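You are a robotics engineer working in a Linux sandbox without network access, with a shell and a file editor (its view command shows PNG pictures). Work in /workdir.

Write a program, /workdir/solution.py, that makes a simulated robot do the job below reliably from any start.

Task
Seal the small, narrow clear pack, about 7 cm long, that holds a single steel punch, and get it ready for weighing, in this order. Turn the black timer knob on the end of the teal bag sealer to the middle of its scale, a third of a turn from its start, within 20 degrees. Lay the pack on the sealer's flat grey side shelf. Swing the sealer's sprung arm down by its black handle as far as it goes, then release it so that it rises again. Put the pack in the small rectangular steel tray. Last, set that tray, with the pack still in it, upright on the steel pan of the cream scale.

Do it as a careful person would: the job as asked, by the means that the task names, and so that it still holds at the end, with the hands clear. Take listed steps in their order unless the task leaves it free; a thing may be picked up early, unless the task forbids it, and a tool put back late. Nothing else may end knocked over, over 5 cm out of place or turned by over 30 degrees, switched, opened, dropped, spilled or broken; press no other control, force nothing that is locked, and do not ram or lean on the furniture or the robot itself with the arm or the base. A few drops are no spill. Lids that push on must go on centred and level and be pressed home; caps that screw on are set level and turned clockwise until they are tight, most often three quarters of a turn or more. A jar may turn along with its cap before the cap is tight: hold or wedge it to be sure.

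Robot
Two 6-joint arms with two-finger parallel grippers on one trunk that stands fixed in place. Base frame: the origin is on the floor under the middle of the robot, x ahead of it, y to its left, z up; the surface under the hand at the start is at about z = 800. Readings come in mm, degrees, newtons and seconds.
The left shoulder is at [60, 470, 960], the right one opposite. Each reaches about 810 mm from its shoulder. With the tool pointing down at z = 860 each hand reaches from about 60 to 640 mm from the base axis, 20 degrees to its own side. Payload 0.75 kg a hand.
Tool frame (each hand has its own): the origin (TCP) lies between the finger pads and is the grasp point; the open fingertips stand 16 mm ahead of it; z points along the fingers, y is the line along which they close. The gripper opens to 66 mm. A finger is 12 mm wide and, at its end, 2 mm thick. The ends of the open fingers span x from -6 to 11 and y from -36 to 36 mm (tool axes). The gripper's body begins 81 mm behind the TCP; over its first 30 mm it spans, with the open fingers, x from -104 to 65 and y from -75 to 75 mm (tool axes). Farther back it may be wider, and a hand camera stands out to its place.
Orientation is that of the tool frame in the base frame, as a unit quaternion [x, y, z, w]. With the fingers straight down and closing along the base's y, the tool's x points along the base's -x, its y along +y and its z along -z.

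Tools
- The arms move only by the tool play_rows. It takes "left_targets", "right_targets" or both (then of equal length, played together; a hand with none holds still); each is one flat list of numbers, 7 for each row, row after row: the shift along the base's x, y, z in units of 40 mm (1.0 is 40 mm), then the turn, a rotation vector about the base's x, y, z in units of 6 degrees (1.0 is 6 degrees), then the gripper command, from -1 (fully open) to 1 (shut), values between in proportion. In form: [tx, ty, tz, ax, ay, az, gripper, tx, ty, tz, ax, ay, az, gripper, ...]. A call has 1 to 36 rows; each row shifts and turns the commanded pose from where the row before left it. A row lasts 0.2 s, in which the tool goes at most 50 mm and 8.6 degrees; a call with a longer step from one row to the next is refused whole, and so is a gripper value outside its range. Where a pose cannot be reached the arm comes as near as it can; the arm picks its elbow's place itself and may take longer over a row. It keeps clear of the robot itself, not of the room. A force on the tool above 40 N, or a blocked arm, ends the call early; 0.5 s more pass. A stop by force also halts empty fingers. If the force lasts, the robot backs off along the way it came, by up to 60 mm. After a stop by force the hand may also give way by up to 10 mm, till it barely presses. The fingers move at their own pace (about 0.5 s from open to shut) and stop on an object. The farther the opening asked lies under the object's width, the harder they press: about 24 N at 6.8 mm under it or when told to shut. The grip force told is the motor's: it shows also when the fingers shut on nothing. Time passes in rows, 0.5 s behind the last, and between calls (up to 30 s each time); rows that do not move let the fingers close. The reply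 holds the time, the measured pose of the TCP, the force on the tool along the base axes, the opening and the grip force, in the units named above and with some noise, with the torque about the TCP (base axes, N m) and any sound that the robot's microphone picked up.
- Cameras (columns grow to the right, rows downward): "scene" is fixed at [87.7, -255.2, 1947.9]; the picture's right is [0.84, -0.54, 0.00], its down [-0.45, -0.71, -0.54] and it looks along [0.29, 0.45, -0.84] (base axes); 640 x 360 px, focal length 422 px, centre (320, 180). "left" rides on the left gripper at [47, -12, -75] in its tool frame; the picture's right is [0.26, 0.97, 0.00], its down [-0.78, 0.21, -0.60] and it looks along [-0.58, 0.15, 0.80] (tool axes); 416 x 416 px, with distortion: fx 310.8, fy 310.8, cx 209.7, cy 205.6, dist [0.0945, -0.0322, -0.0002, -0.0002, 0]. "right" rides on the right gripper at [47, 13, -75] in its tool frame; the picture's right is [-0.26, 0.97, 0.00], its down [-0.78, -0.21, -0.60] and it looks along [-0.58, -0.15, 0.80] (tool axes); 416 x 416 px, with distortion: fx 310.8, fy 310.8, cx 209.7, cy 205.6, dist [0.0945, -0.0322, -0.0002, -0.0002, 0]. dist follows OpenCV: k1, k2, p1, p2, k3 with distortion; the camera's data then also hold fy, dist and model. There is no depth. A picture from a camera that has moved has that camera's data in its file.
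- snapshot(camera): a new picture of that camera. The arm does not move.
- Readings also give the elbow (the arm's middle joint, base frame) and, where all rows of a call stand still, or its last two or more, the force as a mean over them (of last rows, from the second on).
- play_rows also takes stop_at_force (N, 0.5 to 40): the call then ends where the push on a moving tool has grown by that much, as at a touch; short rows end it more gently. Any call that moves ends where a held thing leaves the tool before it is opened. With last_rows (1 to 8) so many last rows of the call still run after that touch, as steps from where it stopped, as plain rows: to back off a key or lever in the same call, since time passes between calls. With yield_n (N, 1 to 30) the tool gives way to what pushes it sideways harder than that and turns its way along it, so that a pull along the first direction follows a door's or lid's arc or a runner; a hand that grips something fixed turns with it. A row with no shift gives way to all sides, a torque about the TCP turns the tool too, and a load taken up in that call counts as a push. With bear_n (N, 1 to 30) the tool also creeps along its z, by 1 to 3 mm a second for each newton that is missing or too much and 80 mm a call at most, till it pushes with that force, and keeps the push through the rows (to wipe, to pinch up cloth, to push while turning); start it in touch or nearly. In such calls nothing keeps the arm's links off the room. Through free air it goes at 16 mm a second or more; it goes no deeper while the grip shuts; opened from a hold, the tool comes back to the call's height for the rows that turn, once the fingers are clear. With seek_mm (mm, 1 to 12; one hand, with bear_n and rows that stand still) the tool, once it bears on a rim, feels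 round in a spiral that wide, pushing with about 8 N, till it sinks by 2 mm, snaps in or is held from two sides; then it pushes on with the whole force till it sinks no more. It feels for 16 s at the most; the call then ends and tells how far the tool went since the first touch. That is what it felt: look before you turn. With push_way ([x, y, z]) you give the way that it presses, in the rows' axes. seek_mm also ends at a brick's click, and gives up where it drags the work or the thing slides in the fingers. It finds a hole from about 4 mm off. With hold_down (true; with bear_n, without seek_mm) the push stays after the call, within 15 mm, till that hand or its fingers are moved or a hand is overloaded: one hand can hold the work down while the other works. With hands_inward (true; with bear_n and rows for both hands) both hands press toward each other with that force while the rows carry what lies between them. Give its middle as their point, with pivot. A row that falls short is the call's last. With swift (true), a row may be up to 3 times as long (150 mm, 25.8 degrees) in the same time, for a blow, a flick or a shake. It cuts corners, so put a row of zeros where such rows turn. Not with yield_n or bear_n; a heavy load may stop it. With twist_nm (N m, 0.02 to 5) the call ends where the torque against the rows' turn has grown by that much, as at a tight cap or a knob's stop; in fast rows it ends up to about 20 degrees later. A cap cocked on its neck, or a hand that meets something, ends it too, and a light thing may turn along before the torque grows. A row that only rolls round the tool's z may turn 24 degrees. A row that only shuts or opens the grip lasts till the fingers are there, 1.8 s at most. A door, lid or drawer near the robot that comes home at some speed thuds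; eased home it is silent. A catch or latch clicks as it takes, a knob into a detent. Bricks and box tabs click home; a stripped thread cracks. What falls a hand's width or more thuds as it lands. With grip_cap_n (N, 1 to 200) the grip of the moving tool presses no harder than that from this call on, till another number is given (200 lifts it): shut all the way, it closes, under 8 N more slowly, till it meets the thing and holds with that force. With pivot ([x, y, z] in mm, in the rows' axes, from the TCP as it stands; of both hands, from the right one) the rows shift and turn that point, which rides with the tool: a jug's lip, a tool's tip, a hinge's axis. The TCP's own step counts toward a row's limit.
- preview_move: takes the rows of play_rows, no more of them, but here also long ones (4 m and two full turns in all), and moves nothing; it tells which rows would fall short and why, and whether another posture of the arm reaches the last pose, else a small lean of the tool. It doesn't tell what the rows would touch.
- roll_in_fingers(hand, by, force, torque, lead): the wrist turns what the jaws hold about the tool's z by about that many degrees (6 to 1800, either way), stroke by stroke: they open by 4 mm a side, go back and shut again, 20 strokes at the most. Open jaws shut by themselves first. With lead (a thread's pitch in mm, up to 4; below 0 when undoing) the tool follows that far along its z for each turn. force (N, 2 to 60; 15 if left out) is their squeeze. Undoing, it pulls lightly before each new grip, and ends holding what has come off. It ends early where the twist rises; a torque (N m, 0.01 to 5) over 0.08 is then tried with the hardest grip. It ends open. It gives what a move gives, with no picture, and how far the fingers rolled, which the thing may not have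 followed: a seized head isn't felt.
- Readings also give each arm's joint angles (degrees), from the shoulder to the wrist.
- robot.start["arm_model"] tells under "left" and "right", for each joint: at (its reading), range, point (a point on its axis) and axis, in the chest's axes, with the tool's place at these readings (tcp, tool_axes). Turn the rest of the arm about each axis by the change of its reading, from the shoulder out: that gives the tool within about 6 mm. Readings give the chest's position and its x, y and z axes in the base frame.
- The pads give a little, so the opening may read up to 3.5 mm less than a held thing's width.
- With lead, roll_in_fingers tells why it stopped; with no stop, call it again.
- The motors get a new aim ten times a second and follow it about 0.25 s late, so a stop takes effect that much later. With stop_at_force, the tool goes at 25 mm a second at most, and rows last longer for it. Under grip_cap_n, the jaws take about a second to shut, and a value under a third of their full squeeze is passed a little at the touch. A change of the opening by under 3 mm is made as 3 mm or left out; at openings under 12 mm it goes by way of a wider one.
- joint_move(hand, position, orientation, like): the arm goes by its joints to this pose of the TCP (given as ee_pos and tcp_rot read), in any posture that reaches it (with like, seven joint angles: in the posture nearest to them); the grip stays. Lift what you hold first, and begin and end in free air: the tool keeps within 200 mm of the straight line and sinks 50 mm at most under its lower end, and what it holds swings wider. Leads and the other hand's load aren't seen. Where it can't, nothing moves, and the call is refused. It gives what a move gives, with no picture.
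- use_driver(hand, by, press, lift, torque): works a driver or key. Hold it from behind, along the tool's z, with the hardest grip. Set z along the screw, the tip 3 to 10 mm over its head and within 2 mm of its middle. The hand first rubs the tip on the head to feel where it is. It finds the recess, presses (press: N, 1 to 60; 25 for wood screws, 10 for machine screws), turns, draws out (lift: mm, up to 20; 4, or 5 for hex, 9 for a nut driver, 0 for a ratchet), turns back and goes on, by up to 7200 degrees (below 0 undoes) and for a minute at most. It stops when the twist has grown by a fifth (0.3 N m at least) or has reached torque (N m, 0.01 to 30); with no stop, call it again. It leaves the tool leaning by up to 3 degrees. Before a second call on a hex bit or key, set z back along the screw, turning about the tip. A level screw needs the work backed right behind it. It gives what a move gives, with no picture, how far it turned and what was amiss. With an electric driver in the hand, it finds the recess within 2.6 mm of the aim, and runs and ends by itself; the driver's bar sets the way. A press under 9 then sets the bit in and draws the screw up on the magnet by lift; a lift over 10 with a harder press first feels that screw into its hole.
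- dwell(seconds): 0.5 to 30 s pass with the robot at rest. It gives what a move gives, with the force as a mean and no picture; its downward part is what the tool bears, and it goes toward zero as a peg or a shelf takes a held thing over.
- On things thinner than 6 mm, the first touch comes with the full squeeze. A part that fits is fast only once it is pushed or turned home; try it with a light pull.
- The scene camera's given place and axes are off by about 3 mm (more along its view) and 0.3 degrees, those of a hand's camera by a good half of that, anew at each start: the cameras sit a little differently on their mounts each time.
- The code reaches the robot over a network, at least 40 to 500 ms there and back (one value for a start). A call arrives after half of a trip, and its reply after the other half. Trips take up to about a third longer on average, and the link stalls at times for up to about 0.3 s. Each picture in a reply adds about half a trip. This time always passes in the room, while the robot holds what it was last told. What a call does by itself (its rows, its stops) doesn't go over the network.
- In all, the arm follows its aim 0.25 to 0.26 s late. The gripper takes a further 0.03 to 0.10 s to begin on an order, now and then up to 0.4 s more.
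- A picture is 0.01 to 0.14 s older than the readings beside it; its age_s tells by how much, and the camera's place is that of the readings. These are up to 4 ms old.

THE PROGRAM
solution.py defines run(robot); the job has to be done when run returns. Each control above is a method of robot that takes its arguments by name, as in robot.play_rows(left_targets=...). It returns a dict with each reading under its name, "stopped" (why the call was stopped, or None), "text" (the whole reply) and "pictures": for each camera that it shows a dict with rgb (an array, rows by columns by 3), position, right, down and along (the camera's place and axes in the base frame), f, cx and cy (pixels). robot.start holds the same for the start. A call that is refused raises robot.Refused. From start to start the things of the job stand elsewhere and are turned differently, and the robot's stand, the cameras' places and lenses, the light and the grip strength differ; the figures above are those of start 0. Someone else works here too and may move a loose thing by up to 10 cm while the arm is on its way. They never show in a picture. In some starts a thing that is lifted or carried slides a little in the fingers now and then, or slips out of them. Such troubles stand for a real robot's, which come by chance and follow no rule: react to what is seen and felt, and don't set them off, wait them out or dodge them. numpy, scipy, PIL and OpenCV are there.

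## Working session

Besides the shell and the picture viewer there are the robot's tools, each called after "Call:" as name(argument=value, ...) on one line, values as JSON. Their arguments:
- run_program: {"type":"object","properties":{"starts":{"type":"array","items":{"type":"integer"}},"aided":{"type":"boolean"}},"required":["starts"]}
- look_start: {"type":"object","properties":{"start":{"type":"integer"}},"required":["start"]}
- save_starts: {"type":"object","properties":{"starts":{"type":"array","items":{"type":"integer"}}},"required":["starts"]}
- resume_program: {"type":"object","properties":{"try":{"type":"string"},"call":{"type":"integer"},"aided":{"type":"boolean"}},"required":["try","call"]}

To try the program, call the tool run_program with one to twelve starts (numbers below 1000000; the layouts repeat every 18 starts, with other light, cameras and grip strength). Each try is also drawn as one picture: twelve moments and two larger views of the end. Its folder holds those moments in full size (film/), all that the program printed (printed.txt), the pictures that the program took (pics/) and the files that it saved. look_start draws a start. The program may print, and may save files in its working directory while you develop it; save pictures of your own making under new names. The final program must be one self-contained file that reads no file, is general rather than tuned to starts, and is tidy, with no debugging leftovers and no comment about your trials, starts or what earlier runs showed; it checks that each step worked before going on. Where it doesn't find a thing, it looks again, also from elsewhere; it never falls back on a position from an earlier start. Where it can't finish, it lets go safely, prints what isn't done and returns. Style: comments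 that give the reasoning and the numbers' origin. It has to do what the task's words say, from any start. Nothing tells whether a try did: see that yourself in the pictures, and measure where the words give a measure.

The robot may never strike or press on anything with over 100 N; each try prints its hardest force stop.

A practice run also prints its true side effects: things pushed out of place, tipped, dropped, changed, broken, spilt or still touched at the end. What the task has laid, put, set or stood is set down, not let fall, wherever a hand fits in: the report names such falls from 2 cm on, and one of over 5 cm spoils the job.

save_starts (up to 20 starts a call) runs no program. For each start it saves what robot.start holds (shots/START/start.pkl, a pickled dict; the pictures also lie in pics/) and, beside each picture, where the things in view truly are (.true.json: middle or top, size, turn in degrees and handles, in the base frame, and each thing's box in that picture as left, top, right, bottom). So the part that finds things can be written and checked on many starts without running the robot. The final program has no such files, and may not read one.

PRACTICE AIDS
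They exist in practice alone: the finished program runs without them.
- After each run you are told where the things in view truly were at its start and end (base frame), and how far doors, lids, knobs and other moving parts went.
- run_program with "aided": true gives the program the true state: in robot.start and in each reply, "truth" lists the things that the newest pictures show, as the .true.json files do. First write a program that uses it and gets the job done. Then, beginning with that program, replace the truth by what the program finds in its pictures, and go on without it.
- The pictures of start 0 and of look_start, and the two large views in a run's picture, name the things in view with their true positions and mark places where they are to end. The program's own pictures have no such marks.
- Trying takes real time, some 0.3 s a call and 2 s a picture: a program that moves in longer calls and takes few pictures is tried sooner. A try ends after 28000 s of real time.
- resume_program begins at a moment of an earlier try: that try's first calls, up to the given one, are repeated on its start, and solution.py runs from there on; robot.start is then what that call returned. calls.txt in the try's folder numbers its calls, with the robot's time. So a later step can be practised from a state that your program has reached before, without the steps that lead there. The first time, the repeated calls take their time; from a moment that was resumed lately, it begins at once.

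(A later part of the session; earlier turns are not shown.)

Call:
run_program(starts=[1001,2003,3017,4021,5039,6047,7051,8069,9077,10085,11093,12109])

```text
start 1001: the program ran to its end; ended at 256 s after 185 calls; force stops 0; side effects: none; picture: runs/014_start1001/film.png
truly, at the start (base frame, mm): sealing time dial middle [371.0, 100.0, 833.0], turned to 0.0 degrees (shut 0.0, open 240.0); wrapped punch middle [371.0, -179.0, 808.0], turned -98.0 degrees; sealer tray top [560.0, 48.0, 875.0], turned -90.0 degrees; sealer arm middle [559.0, 100.0, 976.0], turned to -0.0 degrees (shut 0.0, open 22.0); parts tray top [483.0, -226.0, 804.0], turned 103.0 degrees; small parts tray middle [483.0, -226.0, 810.0], turned 103.0 degrees; scale pan top [654.0, -200.0, 870.0], turned 90.0 degrees
truly, at the end (base frame, mm): sealing time dial middle [371.0, 100.0, 833.0], turned to 123.2 degrees (shut 0.0, open 240.0); wrapped punch middle [668.0, -201.0, 890.0]; sealer tray top [560.0, 48.0, 875.0], turned -90.0 degrees; sealer arm middle [559.0, 100.0, 976.0], turned to -0.0 degrees (shut 0.0, open 22.0); parts tray top [659.0, -198.0, 874.0], turned -179.0 degrees; small parts tray middle [659.0, -198.0, 880.0], turned -179.0 degrees; scale pan top [654.0, -200.0, 870.0], turned 90.0 degrees
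truly, parts that move: sealing time dial turns from 0 (shut) to 240 (open) degrees: 0 at the start, 0 to 123.2 on the way, 123.2 at the end; sealer arm turns from 0 (shut) to 22 (open) degrees: -0 at the start, -0 to 22 on the way, -0 at the end; scale's power key slides from 0 (shut) to 2 (open) mm: -0 at the start, -0 to -0 on the way, -0 at the end; tare key slides from 0 (shut) to 2 (open) mm: -0 at the start, -0 to -0 on the way, -0 at the end; degreaser spray trigger turns from 0 (shut) to 20 (open) degrees: -0 at the start, -0 to -0 on the way, -0 at the end
All done.

start 2003: the program ran to its end; ended at 265 s after 177 calls; force stops 0; side effects: none; picture: runs/014_start2003/film.png
truly, at the start (base frame, mm): sealing time dial middle [321.0, 200.0, 833.0], turned to 0.0 degrees (shut 0.0, open 240.0); wrapped punch middle [319.0, -29.0, 808.0], turned 158.0 degrees; sealer tray top [510.0, 148.0, 875.0], turned -90.0 degrees; sealer arm middle [509.0, 200.0, 976.0], turned to -0.0 degrees (shut 0.0, open 22.0); parts tray top [317.0, -207.0, 804.0], turned -105.0 degrees; small parts tray middle [317.0, -207.0, 810.0], turned -105.0 degrees; scale pan top [604.0, -99.0, 870.0], turned 90.0 degrees
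truly, at the end (base frame, mm): sealing time dial middle [321.0, 200.0, 833.0], turned to 118.3 degrees (shut 0.0, open 240.0); wrapped punch middle [612.0, -102.0, 890.0]; sealer tray top [510.0, 148.0, 875.0], turned -90.0 degrees; sealer arm middle [509.0, 200.0, 976.0], turned to -0.0 degrees (shut 0.0, open 22.0); parts tray top [615.0, -100.0, 874.0], turned -118.0 degrees; small parts tray middle [615.0, -100.0, 880.0], turned -118.0 degrees; scale pan top [604.0, -99.0, 870.0], turned 90.0 degrees
truly, parts that move: sealing time dial turns from 0 (shut) to 240 (open) degrees: 0 at the start, 0 to 118.3 on the way, 118.3 at the end; sealer arm turns from 0 (shut) to 22 (open) degrees: -0 at the start, -0 to 22 on the way, -0 at the end; tare key slides from 0 (shut) to 2 (open) mm: -0 at the start, -0 to -0 on the way, -0 at the end; scale's power key slides from 0 (shut) to 2 (open) mm: -0 at the start, -0 to -0 on the way, -0 at the end
All done.

start 3017: the program ran to its end; ended at 324 s after 201 calls; force stops 0; side effects: none; picture: runs/014_start3017/film.png
truly, at the start (base frame, mm): sealing time dial middle [371.0, 100.0, 833.0], turned to 0.0 degrees (shut 0.0, open 240.0); wrapped punch middle [371.0, -179.0, 808.0], turned -98.0 degrees; sealer tray top [560.0, 48.0, 875.0], turned -90.0 degrees; sealer arm middle [559.0, 100.0, 976.0], turned to -0.0 degrees (shut 0.0, open 22.0); parts tray top [483.0, -226.0, 804.0], turned 103.0 degrees; small parts tray middle [483.0, -226.0, 810.0], turned 103.0 degrees; scale pan top [654.0, -200.0, 870.0], turned 90.0 degrees
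truly, at the end (base frame, mm): sealing time dial middle [371.0, 100.0, 833.0], turned to 125.4 degrees (shut 0.0, open 240.0); wrapped punch middle [664.0, -210.0, 889.0]; sealer tray top [560.0, 48.0, 875.0], turned -90.0 degrees; sealer arm middle [559.0, 100.0, 976.0], turned to -0.0 degrees (shut 0.0, open 22.0); parts tray top [658.0, -204.0, 874.0], turned 165.0 degrees; small parts tray middle [658.0, -204.0, 880.0], turned 165.0 degrees; scale pan top [654.0, -200.0, 870.0], turned 90.0 degrees
truly, parts that move: sealing time dial turns from 0 (shut) to 240 (open) degrees: 0 at the start, 0 to 125.4 on the way, 125.4 at the end; sealer arm turns from 0 (shut) to 22 (open) degrees: -0 at the start, -0 to 22 on the way, -0 at the end; scale's power key slides from 0 (shut) to 2 (open) mm: -0 at the start, -0 to -0 on the way, -0 at the end; tare key slides from 0 (shut) to 2 (open) mm: -0 at the start, -0 to -0 on the way, -0 at the end; degreaser spray trigger turns from 0 (shut) to 20 (open) degrees: -0 at the start, -0 to -0 on the way, -0 at the end
All done.

start 4021: the program ran to its end; ended at 510 s after 390 calls; force stops 0; side effects: none; picture: runs/014_start4021/film.png
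truly, at the start (base frame, mm): sealing time dial middle [371.0, 200.0, 833.0], turned to 0.0 degrees (shut 0.0, open 240.0); wrapped punch middle [444.0, -36.0, 808.0], turned 106.0 degrees; sealer tray top [560.0, 148.0, 875.0], turned -90.0 degrees; sealer arm middle [559.0, 200.0, 976.0], turned to -0.0 degrees (shut 0.0, open 22.0); parts tray top [444.0, -178.0, 804.0], turned 147.0 degrees; small parts tray middle [444.0, -178.0, 810.0], turned 147.0 degrees; scale pan top [654.0, -99.0, 870.0], turned 90.0 degrees
truly, at the end (base frame, mm): sealing time dial middle [371.0, 200.0, 833.0], turned to 117.4 degrees (shut 0.0, open 240.0); wrapped punch middle [428.0, -194.0, 820.0]; sealer tray top [560.0, 148.0, 875.0], turned -90.0 degrees; sealer arm middle [559.0, 200.0, 976.0], turned to -0.0 degrees (shut 0.0, open 22.0); parts tray top [439.0, -185.0, 804.0], turned 148.0 degrees; small parts tray middle [439.0, -185.0, 810.0], turned 148.0 degrees; scale pan top [654.0, -99.0, 870.0], turned 90.0 degrees
truly, parts that move: sealing time dial turns from 0 (shut) to 240 (open) degrees: 0 at the start, 0 to 117.4 on the way, 117.4 at the end; sealer arm turns from 0 (shut) to 22 (open) degrees: -0 at the start, -0 to 22 on the way, -0 at the end; tare key slides from 0 (shut) to 2 (open) mm: -0 at the start, -0 to -0 on the way, -0 at the end; scale's power key slides from 0 (shut) to 2 (open) mm: -0 at the start, -0 to -0 on the way, -0 at the end
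fill_tray: the pack came down on the tray's rim
put_back: there is no way to carry the pack
fill_tray: the fingers missed the pack
fill_tray: the left hand met nothing where it came down
fill_tray: the fingers missed the pack
fill_tray: the fingers missed the pack
fill_tray: the fingers missed the pack
Not done: put the pack in the tray; set the tray on the scale

start 5039: the program ran to its end; ended at 299 s after 205 calls; force stops 0; side effects: none; picture: runs/014_start5039/film.png
truly, at the start (base frame, mm): sealing time dial middle [321.0, 350.0, 833.0], turned to 0.0 degrees (shut 0.0, open 240.0); wrapped punch middle [426.0, 107.0, 808.0], turned 1.0 degrees; sealer tray top [510.0, 298.0, 875.0], turned -90.0 degrees; sealer arm middle [509.0, 350.0, 976.0], turned to -0.0 degrees (shut 0.0, open 22.0); parts tray top [350.0, -58.0, 804.0], turned -5.0 degrees; small parts tray middle [350.0, -58.0, 810.0], turned -5.0 degrees; scale pan top [604.0, 51.0, 870.0], turned 90.0 degrees; inspection stamp middle [400.0, -750.0, 835.0], turned -90.0 degrees
truly, at the end (base frame, mm): wrapped punch middle [614.0, 36.0, 891.0]; sealer tray top [510.0, 298.0, 875.0], turned -90.0 degrees; sealer arm middle [509.0, 350.0, 976.0], turned to -0.0 degrees (shut 0.0, open 22.0); parts tray top [610.0, 46.0, 874.0], turned -15.0 degrees; small parts tray middle [610.0, 46.0, 880.0], turned -15.0 degrees; scale pan top [604.0, 51.0, 870.0], turned 90.0 degrees; bag sealer middle [530.0, 288.0, 857.0], turned -90.0 degrees; inspection stamp middle [400.0, -750.0, 835.0], turned -90.0 degrees
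truly, parts that move: sealing time dial turns from 0 (shut) to 240 (open) degrees: 0 at the start, 0 to 119.2 on the way, 119.2 at the end; sealer arm turns from 0 (shut) to 22 (open) degrees: -0 at the start, -0 to 22 on the way, -0 at the end; tare key slides from 0 (shut) to 2 (open) mm: -0 at the start, -0 to -0 on the way, -0 at the end; scale's power key slides from 0 (shut) to 2 (open) mm: -0 at the start, -0 to -0 on the way, -0 at the end
All done.

start 6047: the program ran to its end; ended at 313 s after 194 calls; force stops 0; side effects: none; picture: runs/014_start6047/film.png
truly, at the start (base frame, mm): sealing time dial middle [321.0, 350.0, 833.0], turned to 0.0 degrees (shut 0.0, open 240.0); wrapped punch middle [426.0, 107.0, 808.0], turned 1.0 degrees; sealer tray top [510.0, 298.0, 875.0], turned -90.0 degrees; sealer arm middle [509.0, 350.0, 976.0], turned to -0.0 degrees (shut 0.0, open 22.0); parts tray top [350.0, -58.0, 804.0], turned -5.0 degrees; small parts tray middle [350.0, -58.0, 810.0], turned -5.0 degrees; scale pan top [604.0, 51.0, 870.0], turned 90.0 degrees; inspection stamp middle [400.0, -750.0, 835.0], turned -90.0 degrees; bag sealer middle [530.0, 289.0, 857.0], turned -90.0 degrees
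truly, at the end (base frame, mm): sealing time dial middle [321.0, 350.0, 833.0], turned to 120.4 degrees (shut 0.0, open 240.0); wrapped punch middle [612.0, 51.0, 891.0]; sealer tray top [510.0, 298.0, 875.0], turned -90.0 degrees; sealer arm middle [509.0, 350.0, 976.0], turned to -0.0 degrees (shut 0.0, open 22.0); parts tray top [604.0, 55.0, 874.0], turned -16.0 degrees; small parts tray middle [604.0, 55.0, 880.0], turned -16.0 degrees; scale pan top [604.0, 51.0, 870.0], turned 90.0 degrees; bag sealer middle [530.0, 289.0, 857.0], turned -90.0 degrees; inspection stamp middle [400.0, -750.0, 835.0], turned -90.0 degrees
truly, parts that move: sealing time dial turns from 0 (shut) to 240 (open) degrees: 0 at the start, 0 to 120.4 on the way, 120.4 at the end; sealer arm turns from 0 (shut) to 22 (open) degrees: -0 at the start, -0 to 22 on the way, -0 at the end; tare key slides from 0 (shut) to 2 (open) mm: -0 at the start, -0 to -0 on the way, -0 at the end; scale's power key slides from 0 (shut) to 2 (open) mm: -0 at the start, -0 to -0 on the way, -0 at the end
All done.

start 7051: the program ran to its end; ended at 287 s after 199 calls; force stops 0; side effects: none; picture: runs/014_start7051/film.png
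truly, at the start (base frame, mm): sealing time dial middle [371.0, 400.0, 833.0], turned to 0.0 degrees (shut 0.0, open 240.0); wrapped punch middle [505.0, 100.0, 808.0], turned 140.0 degrees; sealer tray top [560.0, 348.0, 875.0], turned -90.0 degrees; sealer arm middle [559.0, 400.0, 976.0], turned to -0.0 degrees (shut 0.0, open 22.0); parts tray top [382.0, -23.0, 804.0], turned 127.0 degrees; small parts tray middle [382.0, -23.0, 810.0], turned 127.0 degrees; scale pan top [654.0, 101.0, 870.0], turned 90.0 degrees; inspection stamp middle [450.0, -700.0, 835.0], turned -90.0 degrees
truly, at the end (base frame, mm): sealing time dial middle [371.0, 400.0, 833.0], turned to 120.0 degrees (shut 0.0, open 240.0); wrapped punch middle [634.0, 101.0, 892.0]; sealer tray top [560.0, 348.0, 875.0], turned -90.0 degrees; sealer arm middle [559.0, 400.0, 976.0], turned to -0.0 degrees (shut 0.0, open 22.0); parts tray top [637.0, 103.0, 874.0], turned 136.0 degrees; small parts tray middle [637.0, 103.0, 880.0], turned 136.0 degrees; scale pan top [654.0, 101.0, 870.0], turned 90.0 degrees; bag sealer middle [580.0, 338.0, 857.0], turned -90.0 degrees; inspection stamp middle [450.0, -700.0, 835.0], turned -90.0 degrees
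truly, parts that move: sealing time dial turns from 0 (shut) to 240 (open) degrees: 0 at the start, 0 to 120 on the way, 120 at the end; sealer arm turns from 0 (shut) to 22 (open) degrees: -0 at the start, -0 to 22 on the way, -0 at the end; tare key slides from 0 (shut) to 2 (open) mm: -0 at the start, -0 to -0 on the way, -0 at the end; scale's power key slides from 0 (shut) to 2 (open) mm: -0 at the start, -0 to -0 on the way, -0 at the end
All done.

start 8069: the program ran to its end; ended at 322 s after 188 calls; force stops 0; side effects: none; picture: runs/014_start8069/film.png
truly, at the start (base frame, mm): sealing time dial middle [321.0, 200.0, 833.0], turned to 0.0 degrees (shut 0.0, open 240.0); wrapped punch middle [319.0, -29.0, 808.0], turned 158.0 degrees; sealer tray top [510.0, 148.0, 875.0], turned -90.0 degrees; sealer arm middle [509.0, 200.0, 976.0], turned to -0.0 degrees (shut 0.0, open 22.0); parts tray top [317.0, -207.0, 804.0], turned -105.0 degrees; small parts tray middle [317.0, -207.0, 810.0], turned -105.0 degrees; scale pan top [604.0, -99.0, 870.0], turned 90.0 degrees
truly, at the end (base frame, mm): wrapped punch middle [595.0, -103.0, 890.0]; sealer tray top [510.0, 148.0, 875.0], turned -90.0 degrees; sealer arm middle [509.0, 200.0, 976.0], turned to -0.0 degrees (shut 0.0, open 22.0); parts tray top [608.0, -104.0, 874.0], turned 13.0 degrees; small parts tray middle [608.0, -104.0, 880.0], turned 13.0 degrees; scale pan top [604.0, -99.0, 870.0], turned 90.0 degrees
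truly, parts that move: sealing time dial turns from 0 (shut) to 240 (open) degrees: 0 at the start, 0 to 118.6 on the way, 118.6 at the end; sealer arm turns from 0 (shut) to 22 (open) degrees: -0 at the start, -0 to 22 on the way, -0 at the end; tare key slides from 0 (shut) to 2 (open) mm: -0 at the start, -0 to -0 on the way, -0 at the end; scale's power key slides from 0 (shut) to 2 (open) mm: -0 at the start, -0 to -0 on the way, -0 at the end
All done.

start 9077: the program ran to its end; ended at 360 s after 204 calls; force stops 0; side effects: none; picture: runs/014_start9077/film.png
truly, at the start (base frame, mm): sealing time dial middle [321.0, 200.0, 833.0], turned to 0.0 degrees (shut 0.0, open 240.0); wrapped punch middle [319.0, -29.0, 808.0], turned 158.0 degrees; sealer tray top [510.0, 148.0, 875.0], turned -90.0 degrees; sealer arm middle [509.0, 200.0, 976.0], turned to -0.0 degrees (shut 0.0, open 22.0); parts tray top [317.0, -207.0, 804.0], turned -105.0 degrees; small parts tray middle [317.0, -207.0, 810.0], turned -105.0 degrees; scale pan top [604.0, -99.0, 870.0], turned 90.0 degrees
truly, at the end (base frame, mm): wrapped punch middle [621.0, -105.0, 890.0]; sealer tray top [510.0, 148.0, 875.0], turned -90.0 degrees; sealer arm middle [509.0, 200.0, 976.0], turned to -0.0 degrees (shut 0.0, open 22.0); parts tray top [613.0, -113.0, 874.0], turned -118.0 degrees; small parts tray middle [613.0, -113.0, 880.0], turned -118.0 degrees; scale pan top [604.0, -99.0, 870.0], turned 90.0 degrees
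truly, parts that move: sealing time dial turns from 0 (shut) to 240 (open) degrees: 0 at the start, 0 to 120.4 on the way, 120.4 at the end; sealer arm turns from 0 (shut) to 22 (open) degrees: -0 at the start, -0 to 22 on the way, -0 at the end; tare key slides from 0 (shut) to 2 (open) mm: -0 at the start, -0 to -0 on the way, -0 at the end; scale's power key slides from 0 (shut) to 2 (open) mm: -0 at the start, -0 to -0 on the way, -0 at the end
All done.

start 10085: the program ran to its end; ended at 606 s after 364 calls; force stops 0; side effects: bag single is still touched; parts tray was dropped, not set down; picture: runs/014_start10085/film.png
truly, at the start (base frame, mm): sealing time dial middle [321.0, 200.0, 833.0], turned to 0.0 degrees (shut 0.0, open 240.0); wrapped punch middle [319.0, -29.0, 808.0], turned 158.0 degrees; sealer tray top [510.0, 148.0, 875.0], turned -90.0 degrees; sealer arm middle [509.0, 200.0, 976.0], turned to -0.0 degrees (shut 0.0, open 22.0); parts tray top [317.0, -207.0, 804.0], turned -105.0 degrees; small parts tray middle [317.0, -207.0, 810.0], turned -105.0 degrees; scale pan top [604.0, -99.0, 870.0], turned 90.0 degrees
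truly, at the end (base frame, mm): sealing time dial middle [321.0, 200.0, 833.0], turned to 119.1 degrees (shut 0.0, open 240.0); sealer tray top [510.0, 148.0, 875.0], turned -90.0 degrees; sealer arm middle [509.0, 200.0, 976.0], turned to -0.0 degrees (shut 0.0, open 22.0); parts tray top [344.0, -157.0, 4.0], turned 50.0 degrees; small parts tray middle [344.0, -157.0, 10.0], turned 50.0 degrees; scale pan top [604.0, -99.0, 870.0], turned 90.0 degrees
truly, parts that move: sealing time dial turns from 0 (shut) to 240 (open) degrees: 0 at the start, 0 to 119.1 on the way, 119.1 at the end; sealer arm turns from 0 (shut) to 22 (open) degrees: -0 at the start, -0 to 22 on the way, -0 at the end; tare key slides from 0 (shut) to 2 (open) mm: -0 at the start, -0 to -0 on the way, -0 at the end; scale's power key slides from 0 (shut) to 2 (open) mm: -0 at the start, -0 to -0 on the way, -0 at the end
weigh: the tray slipped out of the fingers
weigh: the tray is not to be found where a hand can take it
weigh: the tray is not to be found where a hand can take it
weigh: the tray is not to be found where a hand can take it
weigh: the tray is not to be found where a hand can take it
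weigh: it found no way there; nothing moved
Not done: set the tray on the scale

start 11093: the program ran to its end; ended at 302 s after 175 calls; force stops 0; side effects: none; picture: runs/014_start11093/film.png
truly, at the start (base frame, mm): sealing time dial middle [321.0, 200.0, 833.0], turned to 0.0 degrees (shut 0.0, open 240.0); wrapped punch middle [319.0, -29.0, 808.0], turned 158.0 degrees; sealer tray top [510.0, 148.0, 875.0], turned -90.0 degrees; sealer arm middle [509.0, 200.0, 976.0], turned to -0.0 degrees (shut 0.0, open 22.0); parts tray top [317.0, -207.0, 804.0], turned -105.0 degrees; small parts tray middle [317.0, -207.0, 810.0], turned -105.0 degrees; scale pan top [604.0, -99.0, 870.0], turned 90.0 degrees
truly, at the end (base frame, mm): sealing time dial middle [321.0, 200.0, 833.0], turned to 118.2 degrees (shut 0.0, open 240.0); wrapped punch middle [628.0, -109.0, 891.0]; sealer tray top [510.0, 148.0, 875.0], turned -90.0 degrees; sealer arm middle [509.0, 200.0, 976.0], turned to -0.0 degrees (shut 0.0, open 22.0); parts tray top [620.0, -106.0, 874.0], turned -114.0 degrees; small parts tray middle [620.0, -106.0, 880.0], turned -114.0 degrees; scale pan top [604.0, -99.0, 870.0], turned 90.0 degrees
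truly, parts that move: sealing time dial turns from 0 (shut) to 240 (open) degrees: 0 at the start, 0 to 118.2 on the way, 118.2 at the end; sealer arm turns from 0 (shut) to 22 (open) degrees: -0 at the start, -0 to 22 on the way, -0 at the end; tare key slides from 0 (shut) to 2 (open) mm: -0 at the start, -0 to -0 on the way, -0 at the end; scale's power key slides from 0 (shut) to 2 (open) mm: -0 at the start, -0 to -0 on the way, -0 at the end
All done.

start 12109: the program ran to its end; ended at 246 s after 182 calls; force stops 0; side effects: none; picture: runs/014_start12109/film.png
truly, at the start (base frame, mm): sealing time dial middle [371.0, 400.0, 833.0], turned to 0.0 degrees (shut 0.0, open 240.0); wrapped punch middle [505.0, 100.0, 808.0], turned 140.0 degrees; sealer tray top [560.0, 348.0, 875.0], turned -90.0 degrees; sealer arm middle [559.0, 400.0, 976.0], turned to -0.0 degrees (shut 0.0, open 22.0); parts tray top [382.0, -23.0, 804.0], turned 127.0 degrees; small parts tray middle [382.0, -23.0, 810.0], turned 127.0 degrees; scale pan top [654.0, 101.0, 870.0], turned 90.0 degrees; inspection stamp middle [450.0, -700.0, 835.0], turned -90.0 degrees
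truly, at the end (base frame, mm): sealing time dial middle [371.0, 400.0, 833.0], turned to 116.2 degrees (shut 0.0, open 240.0); wrapped punch middle [648.0, 104.0, 890.0]; sealer tray top [560.0, 348.0, 875.0], turned -90.0 degrees; sealer arm middle [559.0, 400.0, 976.0], turned to -0.0 degrees (shut 0.0, open 22.0); parts tray top [649.0, 106.0, 874.0], turned 136.0 degrees; small parts tray middle [649.0, 106.0, 880.0], turned 136.0 degrees; scale pan top [654.0, 101.0, 870.0], turned 90.0 degrees; bag sealer middle [580.0, 338.0, 857.0], turned -90.0 degrees; inspection stamp middle [450.0, -700.0, 835.0], turned -90.0 degrees
truly, parts that move: sealing time dial turns from 0 (shut) to 240 (open) degrees: 0 at the start, 0 to 116.2 on the way, 116.2 at the end; sealer arm turns from 0 (shut) to 22 (open) degrees: -0 at the start, -0 to 22 on the way, -0 at the end; tare key slides from 0 (shut) to 2 (open) mm: -0 at the start, -0 to -0 on the way, -0 at the end; scale's power key slides from 0 (shut) to 2 (open) mm: -0 at the start, -0 to -0 on the way, -0 at the end
All done.
```

```bash
cd /workdir; python3 dev/digest.py 014_start10085 014_start4021 | cut -c1-700; grep -B42 -A12 "tray slipped" runs/014_start10085/spy.txt | cut -c1-220
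```

```text
014_start10085 d.94 d.93 d.99 d.95 d.94 d.99 d.95 P1.30/0.37 [pl c2.2 l25/25] e2 pe(0,-11,0.63) e0 P1.27/0.56 h[-0.-9.50.] P1.46/0.04 [pr c2.1 l45/30] P1.42/0.69 [pr c2.2 l45/30] T.98 P0.07 P1.41/0.69 [pr c2.3 l50/35] e8 pe(-6,0,0.63) T- T.99 moved=False e-0 T.98 P1.12/0.07 [tr c0.8 l35/35] T.97 P1.16 [tr c0.6 l40/40] e-2 
  !!161 weigh: the tray slipped out of the fingers
   T- T- T- T- T- T- T- T- 
  !!208 weigh: the tray is not to be found where a hand can take it
   T- T- T- T- T- T- 
  !!249 weigh: the tray is not to be found where a hand can take it
   T- T- T- T- T- T- 
  !!288 weigh: the tray is not to be found where a hand can take it
   T- T- T- T- T- T- 
  !!328 weigh: the tray is not to be found where a hand can take it
   T- T- 
  !!353 weigh: it found no way there; nothing moved
   
  !!363 Not done: set the tray on the scale
  
014_start4021 d.99 d.98 d.99 d.97 d.97 d.99 d.96 P1.28/0.14 [pr c5.5 l35/50] e5 pe(2,7,0.53) e-7 P1.38/0.69 h[-0.-13.0.] P1.39/0.61 [pr c1.4 l50/35] P1.37/0.53 [pr c1.4 l50/35] T.95 P0.03/0.02 P1.35/0.56 [pr c1.4 l50/35] e-6 pe(10,14,0.57) e-5 pe(-2,2,0.51) T- T- moved=False e14 
  !!160 fill_tray: the pack came down on the tray's rim
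   
  !!160 put_back: there is no way to carry the pack
   P0.11/0.05 P0.13/0.11 P0.13/0.07 P P0.67/0.57 [pl c0.2 l20/20 STOP] e1 pe(6,-25,0.37) e-7 pe(6,-24,0.32) 
  !!232 fill_tray: the fingers missed the pack
   P0.64/0.60 P0.62/0.55 P0.68/0.56 [pl c0.2 l20/20 STOP] e2 pe(6,-22,0.36) e2 pe(12,-19,0.35) 
  !!285 fill_tray: the left hand met nothing where it came down
   P0.61/0.46 P0.82/0.47 [pl c0.1 l15/15 STOP] e1 pe(-4,10,0.19) 
  !!309 fill_tray: the fingers missed the pack
   P0.41/0.10 P0.34/0.01 P0.67/0.60 [pl c0.2 l20/20 STOP] e1 pe(6,-26,0.37) e-4 pe(4,-24,0.31) 
  !!355 fill_tray: the fingers missed the pack
   P0.26/0.04 P0.02/0.01 P0.68/0.57 [pl c0.3 l20/20 STOP] e-0 pe(-2,9,0.26) 
  !!386 fill_tray: the fingers missed the pack
   
  !!390 Not done: put the pack in the tray; set the tray on the scale
  
129 195.8 r play reach<put [ 314.4 -211.5  935.3] cmd [-17.6  78.   -1.2] got [-19.9  75.    0.9] f [-10.  -9.   0.] w 14.1  
130 197.4 r play reach<put [ 315.3 -212.   861.7] cmd [ -3.2  -3.5 -79.8] got [  0.9  -0.5 -73.6] f [2. 2. 6.] w 14.1  
131 198.7 r play lower<put [ 316.  -211.9  844.8] cmd [ -0.4   0.3 -16. ] got [  0.7   0.1 -16.9] f [ 3. -0.  6.] w 14.1  
132 199.9 r play lower<put [ 315.5 -211.2  833.3] cmd [ -0.   -0.1 -13. ] got [ -0.5   0.7 -11.5] f [3. 0. 5.] w 14.1  
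133 200.7 r play press_down<lower [ 315.1 -210.5  830.1] cmd [ 0.  0. -3.] got [-0.4  0.7 -3.2] f [ 3. -0.  5.] w 14.1  
134 201.5 r play press_down<lower [ 314.4 -210.8  826.7] cmd [ 0.  0. -3.] got [-0.7 -0.3 -3.4] f [2. 1. 6.] w 14.1  
135 202.2 r play press_down<lower [ 314.6 -210.7  823.7] cmd [ 0.  0. -3.] got [ 0.2  0.1 -3. ] f [ 2. -1.  5.] w 14.1  
136 203.0 r play press_down<lower [ 314.7 -210.3  821.1] cmd [ 0.  0. -3.] got [ 0.1  0.4 -2.6] f [ 0. -1.  5.] w 14.1  
137 203.8 r play press_down<lower [ 315.8 -209.6  820.5] cmd [ 0.  0. -3.] got [ 1.1  0.7 -0.6] f [ 1. -0.  9.] w 14.3  
138 204.6 r play press_down<lower [ 316.8 -208.4  820.2] cmd [ 0.  0. -3.] got [ 1.   1.2 -0.3] f [-3. -2. 15.] w 14.5  
139 205.9 r play lower<put [ 313.8 -211.1  820.6] cmd [0.  0.  8.5] got [-3.  -2.7  0.4] f [3. 3. 2.] w 13.2  
   > lower early -0.3
140 207.3 r play open<put [ 313.8 -211.3  820.7] cmd [0. 0. 0.] got [ 0.  -0.2  0.1] f [-1.  0. -0.] w 30.0  
141 209.1 r play reach<put [ 311.9 -211.5  869. ] cmd [ 4.1  3.7 62.3] got [-1.9 -0.2 48.3] f [ -2.   1. -11.] w 30.2  
   > put {'pack': '[ 316.6 -207.1  804. ] 72', 'tray': '[ 316.6 -207.1  800. ] 72'}
142 210.4 r play open<watch_tray [ 312.5 -211.7  869.6] cmd [0. 0. 0.] got [ 0.6 -0.2  0.6] f [ 0.  0. -9.] w 65.9  
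143 212.1 r join go<watch_tray [ 274.8 -270.7  895.4] cmd [ 0.4 -1.   6.2] got [-37.7 -59.   25.8] f [11.  8. -5.] w 65.9 [ 32. -13. 142.  29.  35. -61.] 
144 snap 22 right watch_tray<seek<fill_tray
   > find_tray_close ('[ 315.  -207.7  798. ] 71 tilt [-0.2 -1.5  0.6] sup 0.98', None)
   > find_packs_close (['1.12 [ 321.9 -211.5  802.8] 72', '0.07 [ 321.7 -251.5  802.8] 97'], None)
   > seek tray right cost 0.8 lean 35 grip 35 roll 0 
145 216.1 r join go<watch_tray [ 288.2 -289.   882.3] cmd [ 0.4 -1.1 -1.2] got [ 13.4 -18.3 -13.1] f [1. 1. 7.] w 65.9 [ 21. -11. 148.  56.  32. -97.] 
146 snap 23 right watch_tray<seek<prepare
   > find_tray_close ('[ 313.  -208.2  796.4] 73 tilt [-0.7 -0.2 -0.7] sup 0.97', None)
   > find_packs_close (['1.16 [ 320.9 -214.8  799.5] 72'], None)
   > seek tray right cost 0.6 lean 40 grip 40 roll 0 
147 219.9 r join go<take [ 277.6 -202.6  860.5] cmd [3.1 3.6 2.9] got [-10.6  86.4 -21.8] f [-6. -7.  4.] w 65.9 [  39.    0.  145.   90.   21. -118.] 
148 220.9 r play open<take [ 278.5 -201.5  860.9] cmd [0. 0. 0.] got [0.9 1.1 0.4] f [-7. -5.  4.] w 23.9  
149 222.1 r play lower<take [ 277.3 -202.8  845.4] cmd [ -4.9  -2.9 -19.2] got [ -1.2  -1.3 -15.5] f [1. 2. 6.] w 23.9  
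150 223.2 r play lower<take [ 276.3 -202.3  832. ] cmd [ -0.4   0.5 -12.9] got [ -1.    0.5 -13.4] f [1. 1. 8.] w 23.9  
151 224.0 r play press_down<lower [ 275.6 -202.3  828.9] cmd [ 0.  0. -3.] got [-0.7  0.  -3.1] f [0. 2. 7.] w 23.9  
152 224.8 r play press_down<lower [ 275.6 -202.   825.6] cmd [ 0.  0. -3.] got [ 0.   0.3 -3.3] f [-0.  2.  7.] w 23.9  
153 225.7 r play press_down<lower [ 276.1 -202.1  823.2] cmd [ 0.  0. -3.] got [ 0.5 -0.1 -2.4] f [2. 2. 6.] w 23.9  
154 226.6 r play press_down<lower [ 276.1 -202.3  819.6] cmd [ 0.  0. -3.] got [ 0.  -0.2 -3.6] f [ 0. -0.  7.] w 23.9  
155 227.3 r play press_down<lower [ 276.7 -201.2  818.7] cmd [ 0.  0. -3.] got [ 0.6  1.1 -0.9] f [-0. -2. 11.] w 23.9  
156 228.1 r play press_down<lower [ 277.7 -200.1  818.2] cmd [ 0.  0. -3.] got [ 1.   1.1 -0.5] f [-3. -4. 16.] w 23.7  
157 228.9 r play lower<take [ 275.6 -200.7  819. ] cmd [0.  0.  7.6] got [-2.1 -0.6  0.8] f [ 1. -0. -2.] w 24.4  
   > lower early -1.9
158 229.9 r play shut<take [ 274.9 -200.8  819.4] cmd [0. 0. 0.] got [-0.7 -0.1  0.4] f [-0.  1.  0.] w 2.3  
159 230.7 r play shut<take [ 274.9 -200.8  819.4] cmd [0. 0. 0.] got [0. 0. 0.] f [ 0.  0. -1.] w 2.3  
160 232.0 r play reach<take [ 275.8 -203.5  853.9] cmd [ 8.2  2.5 49.2] got [ 0.9 -2.7 34.5] f [  0.   0. -10.] w 2.3  
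161 234.2 r play reach<put [ 274.2 -203.5  928.9] cmd [-5.  -1.1 72. ] got [-1.6  0.  75. ] f [-3. -3. -2.] w 0.0  stopped in row 5 (right hand): the held thing left the tool; the commanded pose is now the measured one h
weigh: the tray slipped out of the fingers
162 235.8 r join go<park [ 332.7 -291.7 1033.8] cmd [ 1.2 -0.6 14.1] got [ 58.5 -88.2 104.9] f [ 2.  1. -9.] w 0.0 [ 20. -16. 116.  24.  68. -36.] 
163 237.3 r join go<park [ 304.9 -469.8 1154.6] cmd [-4.4 -1.7 10.3] got [ -27.8 -178.1  120.8] f [ 2.  2. -9.] w 0.0 [  0. -19.  91.  -0. 108.  -0.] 
164 snap 24 scene views<survey<<lambda>
   > find_sealer [322.  202.7 800. ] 0
   > find_scale [608. -92. 800.] 0
   > spot ('tray', [], None)
165 241.5 l join go<views [ 245.8  625.9 1156.5] cmd [-2.4 -0.1  2.9] got [-54.6 155.9  -0.2] f [3. 1. 3.] w 0.0 [-40. -19.  91.  -0. 108.  -0.] 
166 243.0 r join go<views [ 248.3 -626.9 1157.2] cmd [-3.6  2.2  6.4] got [ -55.9 -156.3    0.4] f [ 8. -6.  8.] w 0.0 [-40. -19.  91.   0. 108.   0.] 
167 snap 25 scene views<survey<<lambda>
   > spot ('tray', [], None)
168 246.2 r join go<park [ 305.1 -471.8 1155.8] cmd [-4.3  1.6  5.1] got [ 56.8 155.1  -1.4] f [ 6. -1.  3.] w 0.0 [ -0. -19.  91.  -0. 108.   0.] 
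169 247.3 l play open<views [ 244.8  626.3 1156.1] cmd [0. 0. 0.] got [ 0.   0.  -0.1] f [ 1. -2.  1.] w 65.9  
```

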